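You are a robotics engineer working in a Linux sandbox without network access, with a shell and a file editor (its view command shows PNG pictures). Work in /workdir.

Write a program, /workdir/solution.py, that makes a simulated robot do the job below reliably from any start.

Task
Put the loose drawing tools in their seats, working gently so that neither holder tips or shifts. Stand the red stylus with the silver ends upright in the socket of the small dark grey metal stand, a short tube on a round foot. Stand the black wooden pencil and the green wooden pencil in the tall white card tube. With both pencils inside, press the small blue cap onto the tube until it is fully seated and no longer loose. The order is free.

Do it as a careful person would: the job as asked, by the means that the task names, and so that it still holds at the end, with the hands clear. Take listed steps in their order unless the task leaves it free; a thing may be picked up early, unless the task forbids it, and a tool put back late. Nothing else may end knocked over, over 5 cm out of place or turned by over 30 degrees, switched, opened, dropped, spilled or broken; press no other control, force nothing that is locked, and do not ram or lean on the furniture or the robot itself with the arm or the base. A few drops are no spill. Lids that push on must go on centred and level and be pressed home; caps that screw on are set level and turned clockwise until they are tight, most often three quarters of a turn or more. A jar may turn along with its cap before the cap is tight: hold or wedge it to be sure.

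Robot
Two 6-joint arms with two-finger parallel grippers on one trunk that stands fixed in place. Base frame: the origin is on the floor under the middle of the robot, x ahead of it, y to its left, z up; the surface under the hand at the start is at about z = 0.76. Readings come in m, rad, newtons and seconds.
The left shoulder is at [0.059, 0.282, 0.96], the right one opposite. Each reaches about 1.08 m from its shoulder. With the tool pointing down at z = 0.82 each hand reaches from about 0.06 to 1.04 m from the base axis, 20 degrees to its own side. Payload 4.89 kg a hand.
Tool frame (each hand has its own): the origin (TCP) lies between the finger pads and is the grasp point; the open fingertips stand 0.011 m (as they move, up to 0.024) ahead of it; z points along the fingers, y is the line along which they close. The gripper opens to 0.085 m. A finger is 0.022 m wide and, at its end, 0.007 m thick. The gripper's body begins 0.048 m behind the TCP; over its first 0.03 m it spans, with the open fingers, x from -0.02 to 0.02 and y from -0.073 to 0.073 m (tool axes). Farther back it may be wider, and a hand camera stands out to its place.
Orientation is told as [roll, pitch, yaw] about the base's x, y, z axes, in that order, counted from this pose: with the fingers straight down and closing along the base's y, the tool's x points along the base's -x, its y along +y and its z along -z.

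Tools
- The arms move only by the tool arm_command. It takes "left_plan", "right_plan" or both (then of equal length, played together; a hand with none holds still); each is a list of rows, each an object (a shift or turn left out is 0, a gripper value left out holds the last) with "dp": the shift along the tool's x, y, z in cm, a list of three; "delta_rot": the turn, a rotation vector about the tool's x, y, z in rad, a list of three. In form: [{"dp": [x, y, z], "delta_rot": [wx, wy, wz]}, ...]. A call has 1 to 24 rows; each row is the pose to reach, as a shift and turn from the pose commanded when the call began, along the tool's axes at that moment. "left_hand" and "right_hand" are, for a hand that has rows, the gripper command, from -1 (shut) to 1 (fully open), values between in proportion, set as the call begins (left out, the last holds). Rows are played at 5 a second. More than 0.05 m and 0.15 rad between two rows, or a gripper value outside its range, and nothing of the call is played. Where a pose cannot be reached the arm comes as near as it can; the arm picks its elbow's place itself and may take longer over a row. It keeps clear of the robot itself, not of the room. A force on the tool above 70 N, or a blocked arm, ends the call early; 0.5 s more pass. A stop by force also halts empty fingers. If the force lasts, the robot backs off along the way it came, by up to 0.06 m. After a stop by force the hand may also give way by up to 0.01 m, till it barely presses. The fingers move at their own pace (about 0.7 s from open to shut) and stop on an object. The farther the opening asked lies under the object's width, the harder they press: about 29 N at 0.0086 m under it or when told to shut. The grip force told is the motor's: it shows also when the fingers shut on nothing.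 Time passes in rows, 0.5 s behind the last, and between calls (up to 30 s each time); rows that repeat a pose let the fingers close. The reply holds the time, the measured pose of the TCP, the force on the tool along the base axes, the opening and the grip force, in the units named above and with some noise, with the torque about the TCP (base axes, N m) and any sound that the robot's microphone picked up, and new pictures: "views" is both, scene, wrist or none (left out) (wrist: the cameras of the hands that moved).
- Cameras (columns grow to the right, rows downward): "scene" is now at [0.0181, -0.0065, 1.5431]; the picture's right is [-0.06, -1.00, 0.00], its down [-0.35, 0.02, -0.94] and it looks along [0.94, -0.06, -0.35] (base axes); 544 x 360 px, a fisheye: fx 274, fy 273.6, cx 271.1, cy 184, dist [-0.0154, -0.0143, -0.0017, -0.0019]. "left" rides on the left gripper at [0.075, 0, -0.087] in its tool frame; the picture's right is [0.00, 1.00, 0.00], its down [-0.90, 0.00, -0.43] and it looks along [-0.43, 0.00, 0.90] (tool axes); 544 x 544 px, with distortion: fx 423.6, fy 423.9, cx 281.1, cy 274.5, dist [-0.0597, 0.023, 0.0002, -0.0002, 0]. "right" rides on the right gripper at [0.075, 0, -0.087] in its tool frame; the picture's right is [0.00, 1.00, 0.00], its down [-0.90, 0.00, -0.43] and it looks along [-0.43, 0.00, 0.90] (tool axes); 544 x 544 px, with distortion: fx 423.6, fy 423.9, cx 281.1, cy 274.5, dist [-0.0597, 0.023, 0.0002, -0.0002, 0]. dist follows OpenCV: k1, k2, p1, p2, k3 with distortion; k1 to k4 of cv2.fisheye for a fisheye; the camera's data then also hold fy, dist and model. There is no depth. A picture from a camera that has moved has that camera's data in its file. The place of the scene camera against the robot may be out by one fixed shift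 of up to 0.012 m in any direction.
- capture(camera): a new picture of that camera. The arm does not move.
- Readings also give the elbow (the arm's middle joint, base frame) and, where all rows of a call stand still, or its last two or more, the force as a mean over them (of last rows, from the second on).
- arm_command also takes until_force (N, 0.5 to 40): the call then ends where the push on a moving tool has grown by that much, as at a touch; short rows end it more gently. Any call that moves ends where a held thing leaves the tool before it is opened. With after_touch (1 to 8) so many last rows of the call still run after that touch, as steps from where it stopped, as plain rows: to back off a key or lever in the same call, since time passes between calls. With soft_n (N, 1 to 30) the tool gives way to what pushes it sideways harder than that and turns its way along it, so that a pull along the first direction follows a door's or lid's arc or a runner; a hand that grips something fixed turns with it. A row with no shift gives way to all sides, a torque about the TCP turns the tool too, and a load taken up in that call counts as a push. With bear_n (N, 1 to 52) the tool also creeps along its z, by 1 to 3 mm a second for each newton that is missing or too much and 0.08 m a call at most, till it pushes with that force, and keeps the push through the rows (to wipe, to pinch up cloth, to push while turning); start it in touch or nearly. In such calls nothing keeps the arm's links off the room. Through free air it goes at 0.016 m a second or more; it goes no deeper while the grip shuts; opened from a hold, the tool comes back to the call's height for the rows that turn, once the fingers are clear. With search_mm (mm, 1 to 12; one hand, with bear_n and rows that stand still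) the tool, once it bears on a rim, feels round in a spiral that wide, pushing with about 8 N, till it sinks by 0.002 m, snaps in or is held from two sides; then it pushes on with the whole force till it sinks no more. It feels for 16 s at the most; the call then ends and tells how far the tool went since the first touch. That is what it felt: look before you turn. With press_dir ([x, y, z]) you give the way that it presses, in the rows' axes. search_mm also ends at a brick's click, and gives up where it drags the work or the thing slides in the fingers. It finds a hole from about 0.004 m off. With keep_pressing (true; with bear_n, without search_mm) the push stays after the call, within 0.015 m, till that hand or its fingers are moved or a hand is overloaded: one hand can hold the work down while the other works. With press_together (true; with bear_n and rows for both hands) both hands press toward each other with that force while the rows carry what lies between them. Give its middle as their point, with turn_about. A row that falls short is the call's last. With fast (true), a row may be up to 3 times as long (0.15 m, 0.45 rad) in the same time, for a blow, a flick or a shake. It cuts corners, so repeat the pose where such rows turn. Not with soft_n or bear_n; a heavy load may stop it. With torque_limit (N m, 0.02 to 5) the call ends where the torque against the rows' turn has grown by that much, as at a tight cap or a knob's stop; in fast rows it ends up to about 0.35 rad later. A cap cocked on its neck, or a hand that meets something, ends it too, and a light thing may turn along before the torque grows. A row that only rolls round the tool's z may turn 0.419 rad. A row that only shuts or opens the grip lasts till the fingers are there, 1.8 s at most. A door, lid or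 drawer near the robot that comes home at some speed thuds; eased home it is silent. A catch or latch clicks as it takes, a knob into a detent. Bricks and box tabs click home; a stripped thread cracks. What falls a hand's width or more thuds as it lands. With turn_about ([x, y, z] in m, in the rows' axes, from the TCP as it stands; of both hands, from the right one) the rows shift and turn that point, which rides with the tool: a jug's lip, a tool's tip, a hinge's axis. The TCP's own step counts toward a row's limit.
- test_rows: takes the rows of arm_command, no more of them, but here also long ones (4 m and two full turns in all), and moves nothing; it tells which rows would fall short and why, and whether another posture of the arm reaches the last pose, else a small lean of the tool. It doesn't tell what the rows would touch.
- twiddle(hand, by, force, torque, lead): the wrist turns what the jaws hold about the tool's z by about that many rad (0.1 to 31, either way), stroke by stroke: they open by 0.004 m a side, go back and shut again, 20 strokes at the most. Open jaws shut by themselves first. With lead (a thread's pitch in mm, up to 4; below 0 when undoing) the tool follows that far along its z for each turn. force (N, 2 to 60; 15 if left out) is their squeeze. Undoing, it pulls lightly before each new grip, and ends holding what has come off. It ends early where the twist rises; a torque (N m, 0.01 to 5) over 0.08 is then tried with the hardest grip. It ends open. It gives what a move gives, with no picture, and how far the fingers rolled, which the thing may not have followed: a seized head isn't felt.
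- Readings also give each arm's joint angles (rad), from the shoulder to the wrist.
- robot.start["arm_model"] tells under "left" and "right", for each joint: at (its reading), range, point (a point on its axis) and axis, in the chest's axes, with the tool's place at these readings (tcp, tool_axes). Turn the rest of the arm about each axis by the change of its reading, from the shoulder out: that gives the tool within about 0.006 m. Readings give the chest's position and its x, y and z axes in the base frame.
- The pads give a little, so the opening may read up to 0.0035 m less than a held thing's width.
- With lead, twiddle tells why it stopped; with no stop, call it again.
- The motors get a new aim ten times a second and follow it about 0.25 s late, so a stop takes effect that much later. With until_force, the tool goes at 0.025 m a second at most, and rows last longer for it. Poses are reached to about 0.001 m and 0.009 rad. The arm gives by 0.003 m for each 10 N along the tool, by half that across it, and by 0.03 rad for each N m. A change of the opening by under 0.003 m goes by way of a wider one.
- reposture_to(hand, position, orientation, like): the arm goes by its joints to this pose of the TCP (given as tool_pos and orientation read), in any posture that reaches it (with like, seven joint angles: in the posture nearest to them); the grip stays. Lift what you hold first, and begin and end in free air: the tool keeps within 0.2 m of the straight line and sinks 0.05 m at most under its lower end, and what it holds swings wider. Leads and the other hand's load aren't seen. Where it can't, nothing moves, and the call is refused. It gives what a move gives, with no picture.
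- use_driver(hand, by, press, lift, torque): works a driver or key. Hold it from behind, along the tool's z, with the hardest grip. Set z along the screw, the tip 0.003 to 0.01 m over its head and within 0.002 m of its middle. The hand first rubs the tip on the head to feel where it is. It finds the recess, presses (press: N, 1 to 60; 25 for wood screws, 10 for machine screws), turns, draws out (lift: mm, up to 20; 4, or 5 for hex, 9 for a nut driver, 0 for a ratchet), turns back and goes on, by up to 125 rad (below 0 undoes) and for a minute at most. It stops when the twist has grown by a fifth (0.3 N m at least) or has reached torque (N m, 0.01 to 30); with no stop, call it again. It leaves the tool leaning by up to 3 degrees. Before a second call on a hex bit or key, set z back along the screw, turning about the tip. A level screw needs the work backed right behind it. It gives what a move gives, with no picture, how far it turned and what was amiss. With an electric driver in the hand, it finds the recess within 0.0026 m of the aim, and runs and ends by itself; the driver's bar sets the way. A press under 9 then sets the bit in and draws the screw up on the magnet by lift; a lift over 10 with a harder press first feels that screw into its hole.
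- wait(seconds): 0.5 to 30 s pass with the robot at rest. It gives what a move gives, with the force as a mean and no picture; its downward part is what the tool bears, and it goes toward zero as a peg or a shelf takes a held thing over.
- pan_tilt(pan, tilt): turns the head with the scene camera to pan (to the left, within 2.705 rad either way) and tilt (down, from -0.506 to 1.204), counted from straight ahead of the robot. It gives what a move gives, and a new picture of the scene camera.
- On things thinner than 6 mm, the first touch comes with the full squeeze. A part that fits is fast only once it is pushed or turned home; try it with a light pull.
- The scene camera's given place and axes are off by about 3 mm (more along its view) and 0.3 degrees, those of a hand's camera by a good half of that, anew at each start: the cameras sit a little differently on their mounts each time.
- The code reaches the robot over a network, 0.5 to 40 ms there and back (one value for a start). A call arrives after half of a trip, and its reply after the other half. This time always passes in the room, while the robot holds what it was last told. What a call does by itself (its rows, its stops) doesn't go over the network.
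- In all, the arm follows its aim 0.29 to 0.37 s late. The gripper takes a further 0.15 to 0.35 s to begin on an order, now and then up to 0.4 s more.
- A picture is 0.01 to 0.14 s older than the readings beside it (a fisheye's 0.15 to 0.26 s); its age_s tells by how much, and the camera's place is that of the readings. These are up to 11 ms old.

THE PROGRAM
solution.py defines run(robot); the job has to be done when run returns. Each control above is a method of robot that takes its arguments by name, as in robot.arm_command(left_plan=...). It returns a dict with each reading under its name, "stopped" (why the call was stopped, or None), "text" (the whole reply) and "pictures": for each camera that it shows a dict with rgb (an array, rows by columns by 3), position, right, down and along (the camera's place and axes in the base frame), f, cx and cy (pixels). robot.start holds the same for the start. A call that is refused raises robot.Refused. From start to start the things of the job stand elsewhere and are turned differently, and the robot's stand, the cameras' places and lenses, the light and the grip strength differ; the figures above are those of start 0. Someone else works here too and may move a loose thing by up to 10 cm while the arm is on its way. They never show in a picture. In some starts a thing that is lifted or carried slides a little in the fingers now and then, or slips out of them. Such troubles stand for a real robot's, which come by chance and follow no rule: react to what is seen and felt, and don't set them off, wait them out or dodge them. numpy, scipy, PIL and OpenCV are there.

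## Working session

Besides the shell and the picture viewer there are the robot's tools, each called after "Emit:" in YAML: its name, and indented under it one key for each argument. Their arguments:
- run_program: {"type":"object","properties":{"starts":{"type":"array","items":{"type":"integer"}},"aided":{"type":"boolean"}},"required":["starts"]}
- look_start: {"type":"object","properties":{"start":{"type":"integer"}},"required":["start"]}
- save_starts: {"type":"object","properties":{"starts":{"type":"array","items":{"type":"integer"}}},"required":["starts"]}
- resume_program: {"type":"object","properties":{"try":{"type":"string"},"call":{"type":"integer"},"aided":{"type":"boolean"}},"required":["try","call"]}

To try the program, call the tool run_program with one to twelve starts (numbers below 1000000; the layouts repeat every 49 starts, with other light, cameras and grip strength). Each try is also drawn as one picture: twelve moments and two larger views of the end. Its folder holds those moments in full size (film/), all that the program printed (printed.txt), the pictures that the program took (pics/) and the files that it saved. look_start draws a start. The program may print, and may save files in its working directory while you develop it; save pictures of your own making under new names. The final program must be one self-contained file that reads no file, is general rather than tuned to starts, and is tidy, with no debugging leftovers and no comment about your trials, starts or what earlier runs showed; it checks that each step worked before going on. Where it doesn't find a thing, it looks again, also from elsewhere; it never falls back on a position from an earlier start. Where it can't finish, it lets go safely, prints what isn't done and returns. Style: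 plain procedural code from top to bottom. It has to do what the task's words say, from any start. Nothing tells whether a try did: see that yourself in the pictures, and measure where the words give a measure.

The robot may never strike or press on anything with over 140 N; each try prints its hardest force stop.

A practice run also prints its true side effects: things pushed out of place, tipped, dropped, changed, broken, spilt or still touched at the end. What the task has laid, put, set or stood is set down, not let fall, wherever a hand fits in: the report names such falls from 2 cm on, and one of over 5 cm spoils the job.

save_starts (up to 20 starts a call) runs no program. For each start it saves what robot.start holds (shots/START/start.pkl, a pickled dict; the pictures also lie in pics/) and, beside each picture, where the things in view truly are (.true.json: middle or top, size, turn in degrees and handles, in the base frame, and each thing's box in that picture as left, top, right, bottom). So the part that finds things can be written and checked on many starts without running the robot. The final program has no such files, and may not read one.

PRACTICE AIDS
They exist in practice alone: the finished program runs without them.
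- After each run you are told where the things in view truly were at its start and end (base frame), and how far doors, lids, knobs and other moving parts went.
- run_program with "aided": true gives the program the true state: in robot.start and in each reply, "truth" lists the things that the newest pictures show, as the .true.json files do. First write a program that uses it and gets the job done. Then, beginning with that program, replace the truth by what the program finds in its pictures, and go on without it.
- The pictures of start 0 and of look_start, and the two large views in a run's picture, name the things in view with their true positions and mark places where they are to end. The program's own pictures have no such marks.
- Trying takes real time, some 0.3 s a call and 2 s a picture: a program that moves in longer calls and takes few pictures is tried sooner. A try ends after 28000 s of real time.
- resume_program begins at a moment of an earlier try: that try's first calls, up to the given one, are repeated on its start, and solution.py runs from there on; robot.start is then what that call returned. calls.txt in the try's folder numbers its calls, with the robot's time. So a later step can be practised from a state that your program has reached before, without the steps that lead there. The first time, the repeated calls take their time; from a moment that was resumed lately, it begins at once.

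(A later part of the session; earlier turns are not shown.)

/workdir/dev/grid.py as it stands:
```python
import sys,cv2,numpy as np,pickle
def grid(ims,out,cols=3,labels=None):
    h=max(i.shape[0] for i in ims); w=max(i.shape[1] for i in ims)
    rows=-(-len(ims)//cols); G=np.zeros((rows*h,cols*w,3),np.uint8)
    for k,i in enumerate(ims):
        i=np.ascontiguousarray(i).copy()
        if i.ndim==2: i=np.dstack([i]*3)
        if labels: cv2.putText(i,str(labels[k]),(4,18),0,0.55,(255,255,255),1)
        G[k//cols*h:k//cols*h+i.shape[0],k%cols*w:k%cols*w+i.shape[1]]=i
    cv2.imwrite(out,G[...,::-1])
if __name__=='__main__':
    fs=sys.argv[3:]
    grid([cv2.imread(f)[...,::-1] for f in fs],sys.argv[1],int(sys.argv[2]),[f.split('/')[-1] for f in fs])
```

View /workdir/viz/prof.png

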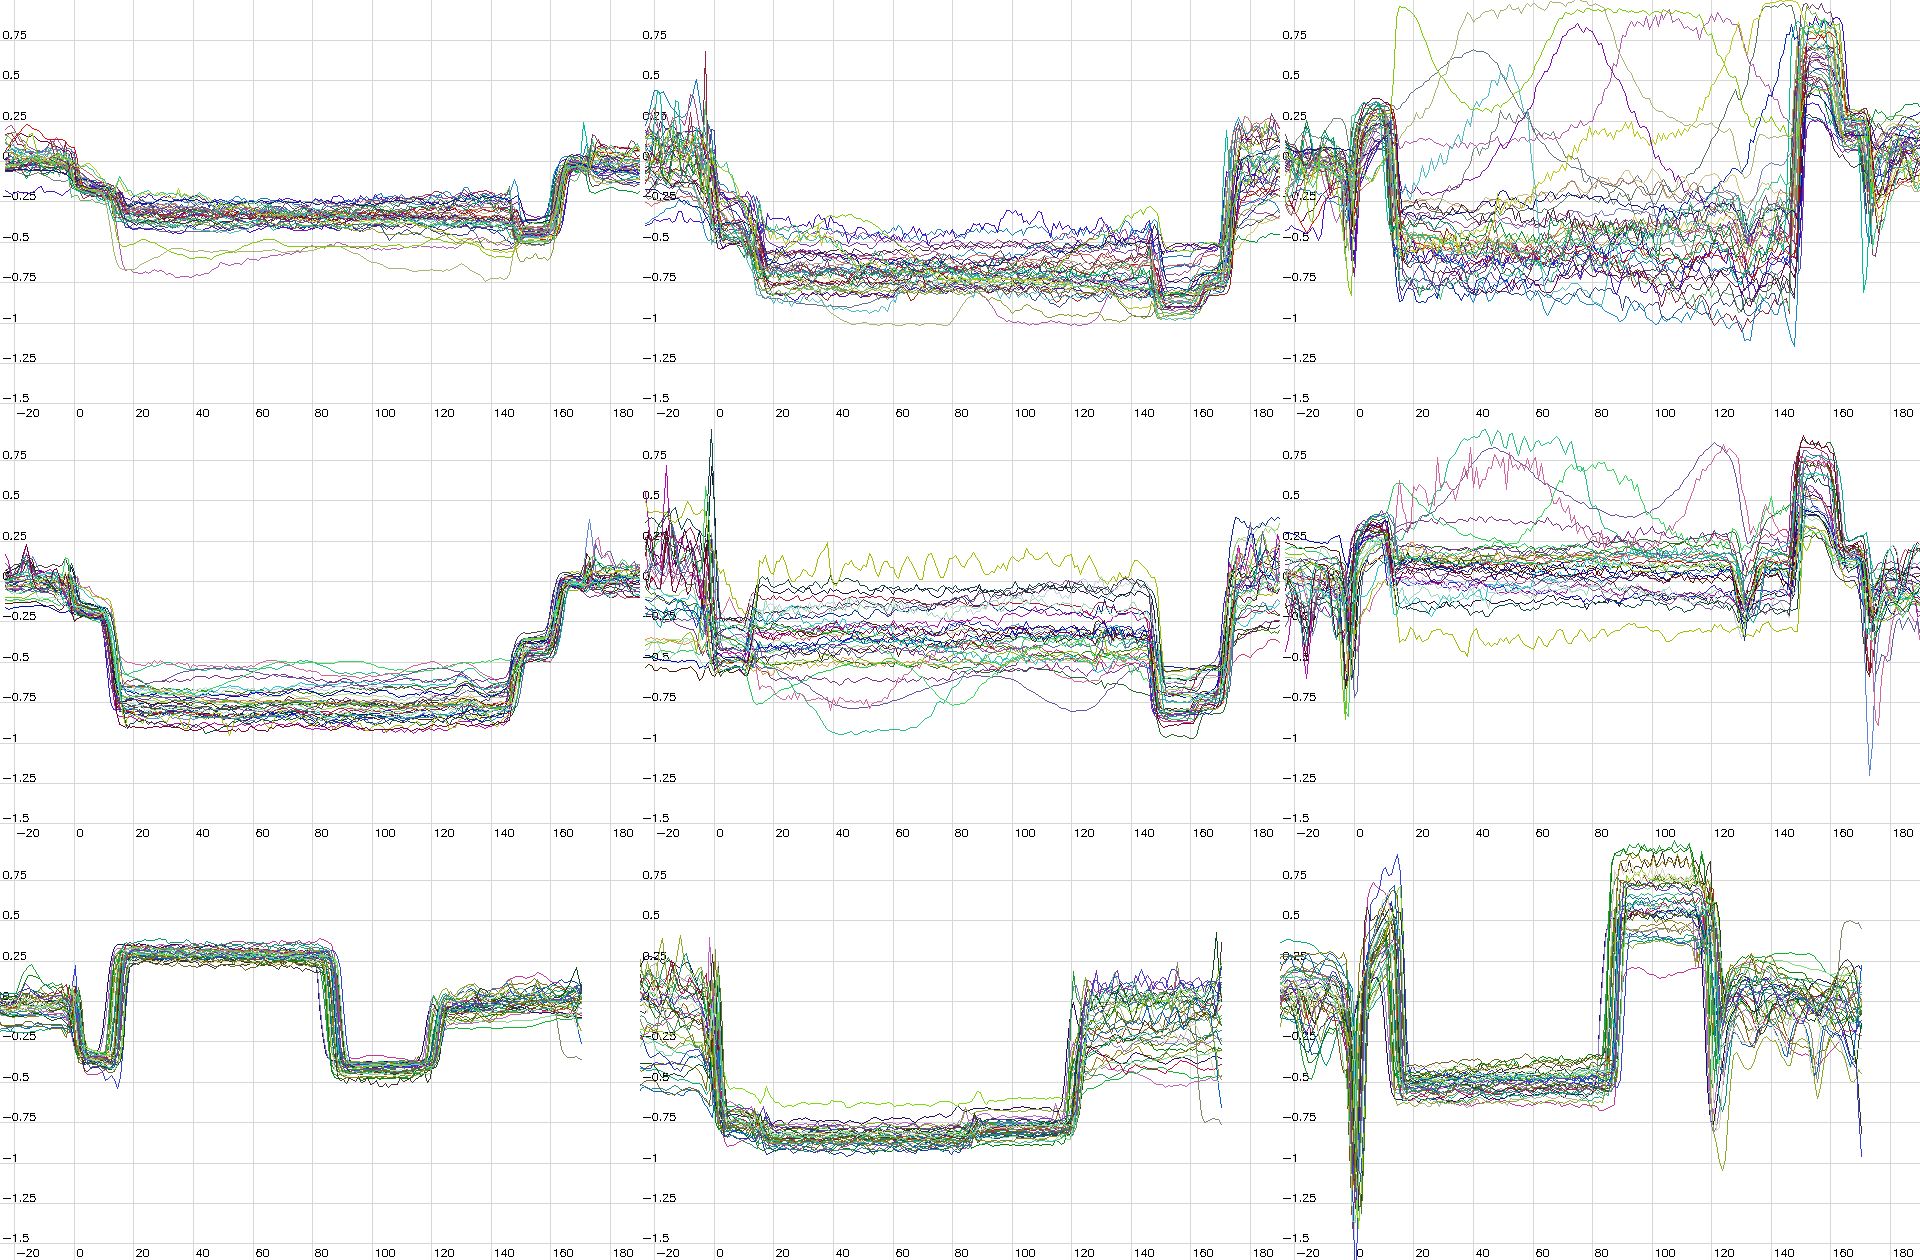

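View /workdir/viz/scat.png

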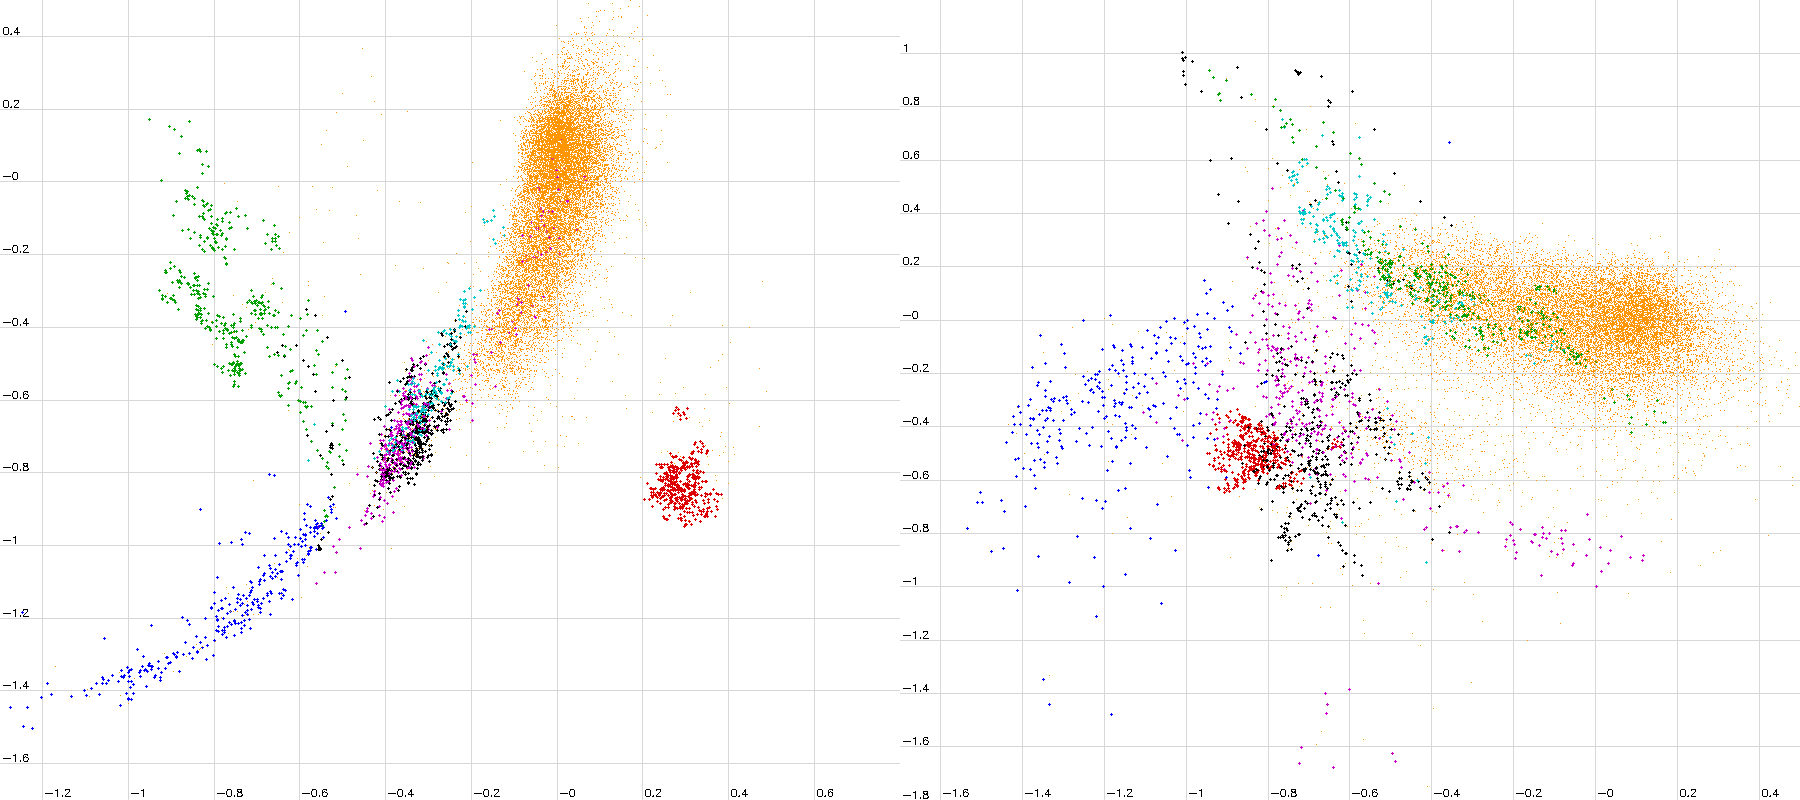

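```bash
cd /workdir && ls runs/00[3-9]*/pics/*.png | grep -v 000_ | tr '\n' ' '; python3 dev/grid.py viz/inhand.png 5 $(ls runs/006*/pics/*.png runs/008*/pics/*.png runs/009*/pics/*.png | grep -v 000_ | grep -v scene | head -25)
```

```text
runs/003_start8/pics/003_left.png runs/003_start8/pics/006_left.png runs/003_start8/pics/010_left.png runs/003_start8/pics/012_left.png runs/003_start8/pics/016_left.png runs/003_start8/pics/019_right.png runs/003_start8/pics/022_right.png runs/003_start8/pics/025_right.png runs/003_start8/pics/028_right.png runs/003_start8/pics/033_right.png runs/003_start8/pics/035_right.png runs/003_start8/pics/036_left.png runs/003_start8/pics/037_scene.png runs/004_start8/pics/021_left.png runs/006_start8/pics/006_left.png runs/006_start8/pics/011_left.png runs/006_start8/pics/014_left.png runs/006_start8/pics/018_left.png runs/006_start8/pics/020_right.png runs/006_start8/pics/024_right.png runs/006_start8/pics/026_right.png runs/006_start8/pics/032_right.png runs/006_start8/pics/037_left.png runs/006_start8/pics/042_left.png runs/006_start8/pics/044_left.png runs/006_start8/pics/048_left.png runs/006_start8/pics/051_right.png runs/006_start8/pics/056_right.png runs/006_start8/pics/059_right.png runs/006_start8/pics/064_right.png runs/007_start8/pics/074_right.png runs/007_start8/pics/076_right.png runs/007_start8/pics/078_right.png runs/007_start8/pics/081_right.png runs/007_start8/pics/083_left.png runs/007_start8/pics/085_left.png runs/007_start8/pics/093_left.png runs/007_start8/pics/094_left.png runs/007_start8/pics/095_right.png runs/007_start8/pics/098_left.png runs/007_start8/pics/100_left.png runs/007_start8/pics/101_right.png runs/008_start8/pics/075_right.png runs/008_start8/pics/077_right.png runs/008_start8/pics/079_right.png runs/008_start8/pics/082_right.png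 runs/008_start8/pics/084_left.png runs/008_start8/pics/086_left.png runs/008_start8/pics/094_left.png runs/008_start8/pics/095_left.png runs/008_start8/pics/096_right.png runs/008_start8/pics/099_left.png runs/008_start8/pics/101_left.png runs/008_start8/pics/102_right.png runs/008_start8/pics/112_left.png runs/008_start8/pics/117_left.png runs/008_start8/pics/121_left.png runs/008_start8/pics/131_left.png runs/008_start8/pics/134_left.png runs/008_start8/pics/135_right.png runs/009_start8/pics/075_right.png runs/009_start8/pics/077_right.png runs/009_start8/pics/080_right.png runs/009_start8/pics/082_right.png runs/009_start8/pics/086_left.png runs/009_start8/pics/088_left.png runs/009_start8/pics/090_left.png runs/009_start8/pics/093_left.png runs/009_start8/pics/095_left.png runs/009_start8/pics/097_left.png runs/009_start8/pics/099_left.png runs/009_start8/pics/106_left.png runs/009_start8/pics/109_left.png runs/009_start8/pics/115_left.png runs/009_start8/pics/120_left.png runs/009_start8/pics/122_left.png runs/009_start8/pics/127_left.png runs/009_start8/pics/129_right.png runs/009_start8/pics/132_right.png runs/009_start8/pics/134_right.png runs/009_start8/pics/136_right.png runs/009_start8/pics/138_right.png runs/009_start8/pics/139_left.png 
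```

View /workdir/viz/inhand.png

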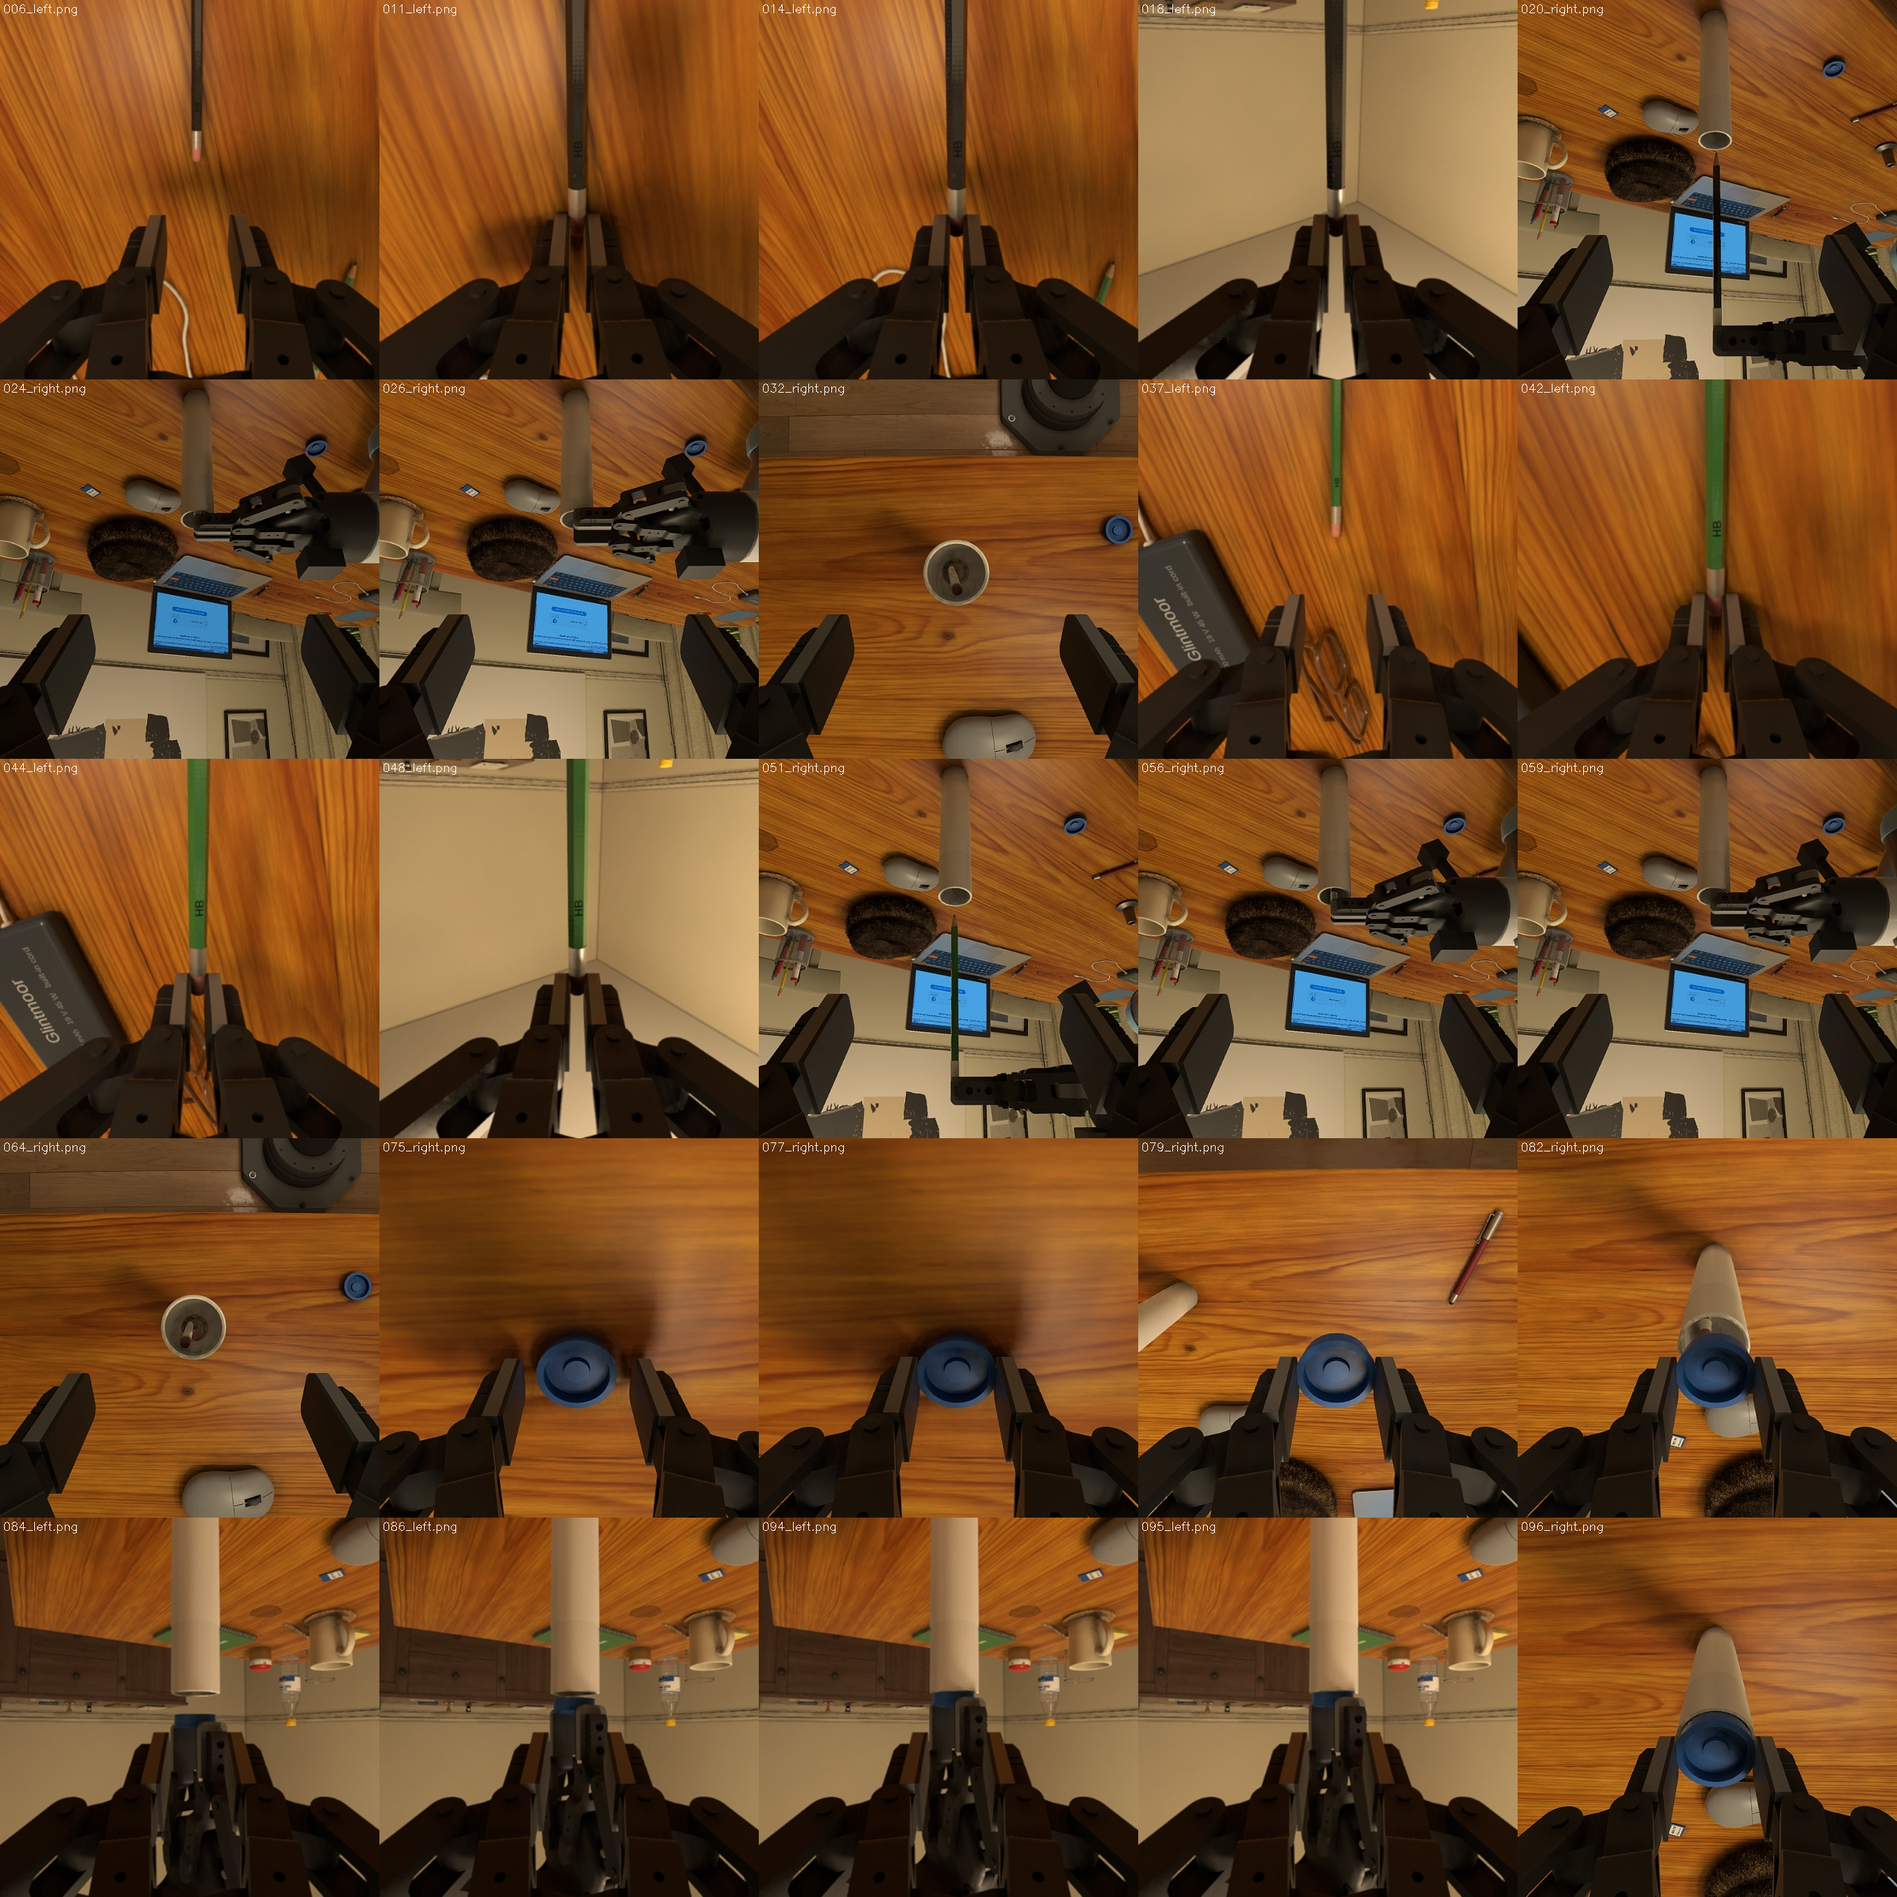

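```bash
cd /workdir && python3 dev/grid.py viz/close.png 5 $(ls runs/003*/pics/*.png | grep -v 000_ | grep -v scene | head -10) $(ls runs/009*/pics/*.png | grep -v 000_ | grep -v scene | tail -15)
```

```text
(no output)
```

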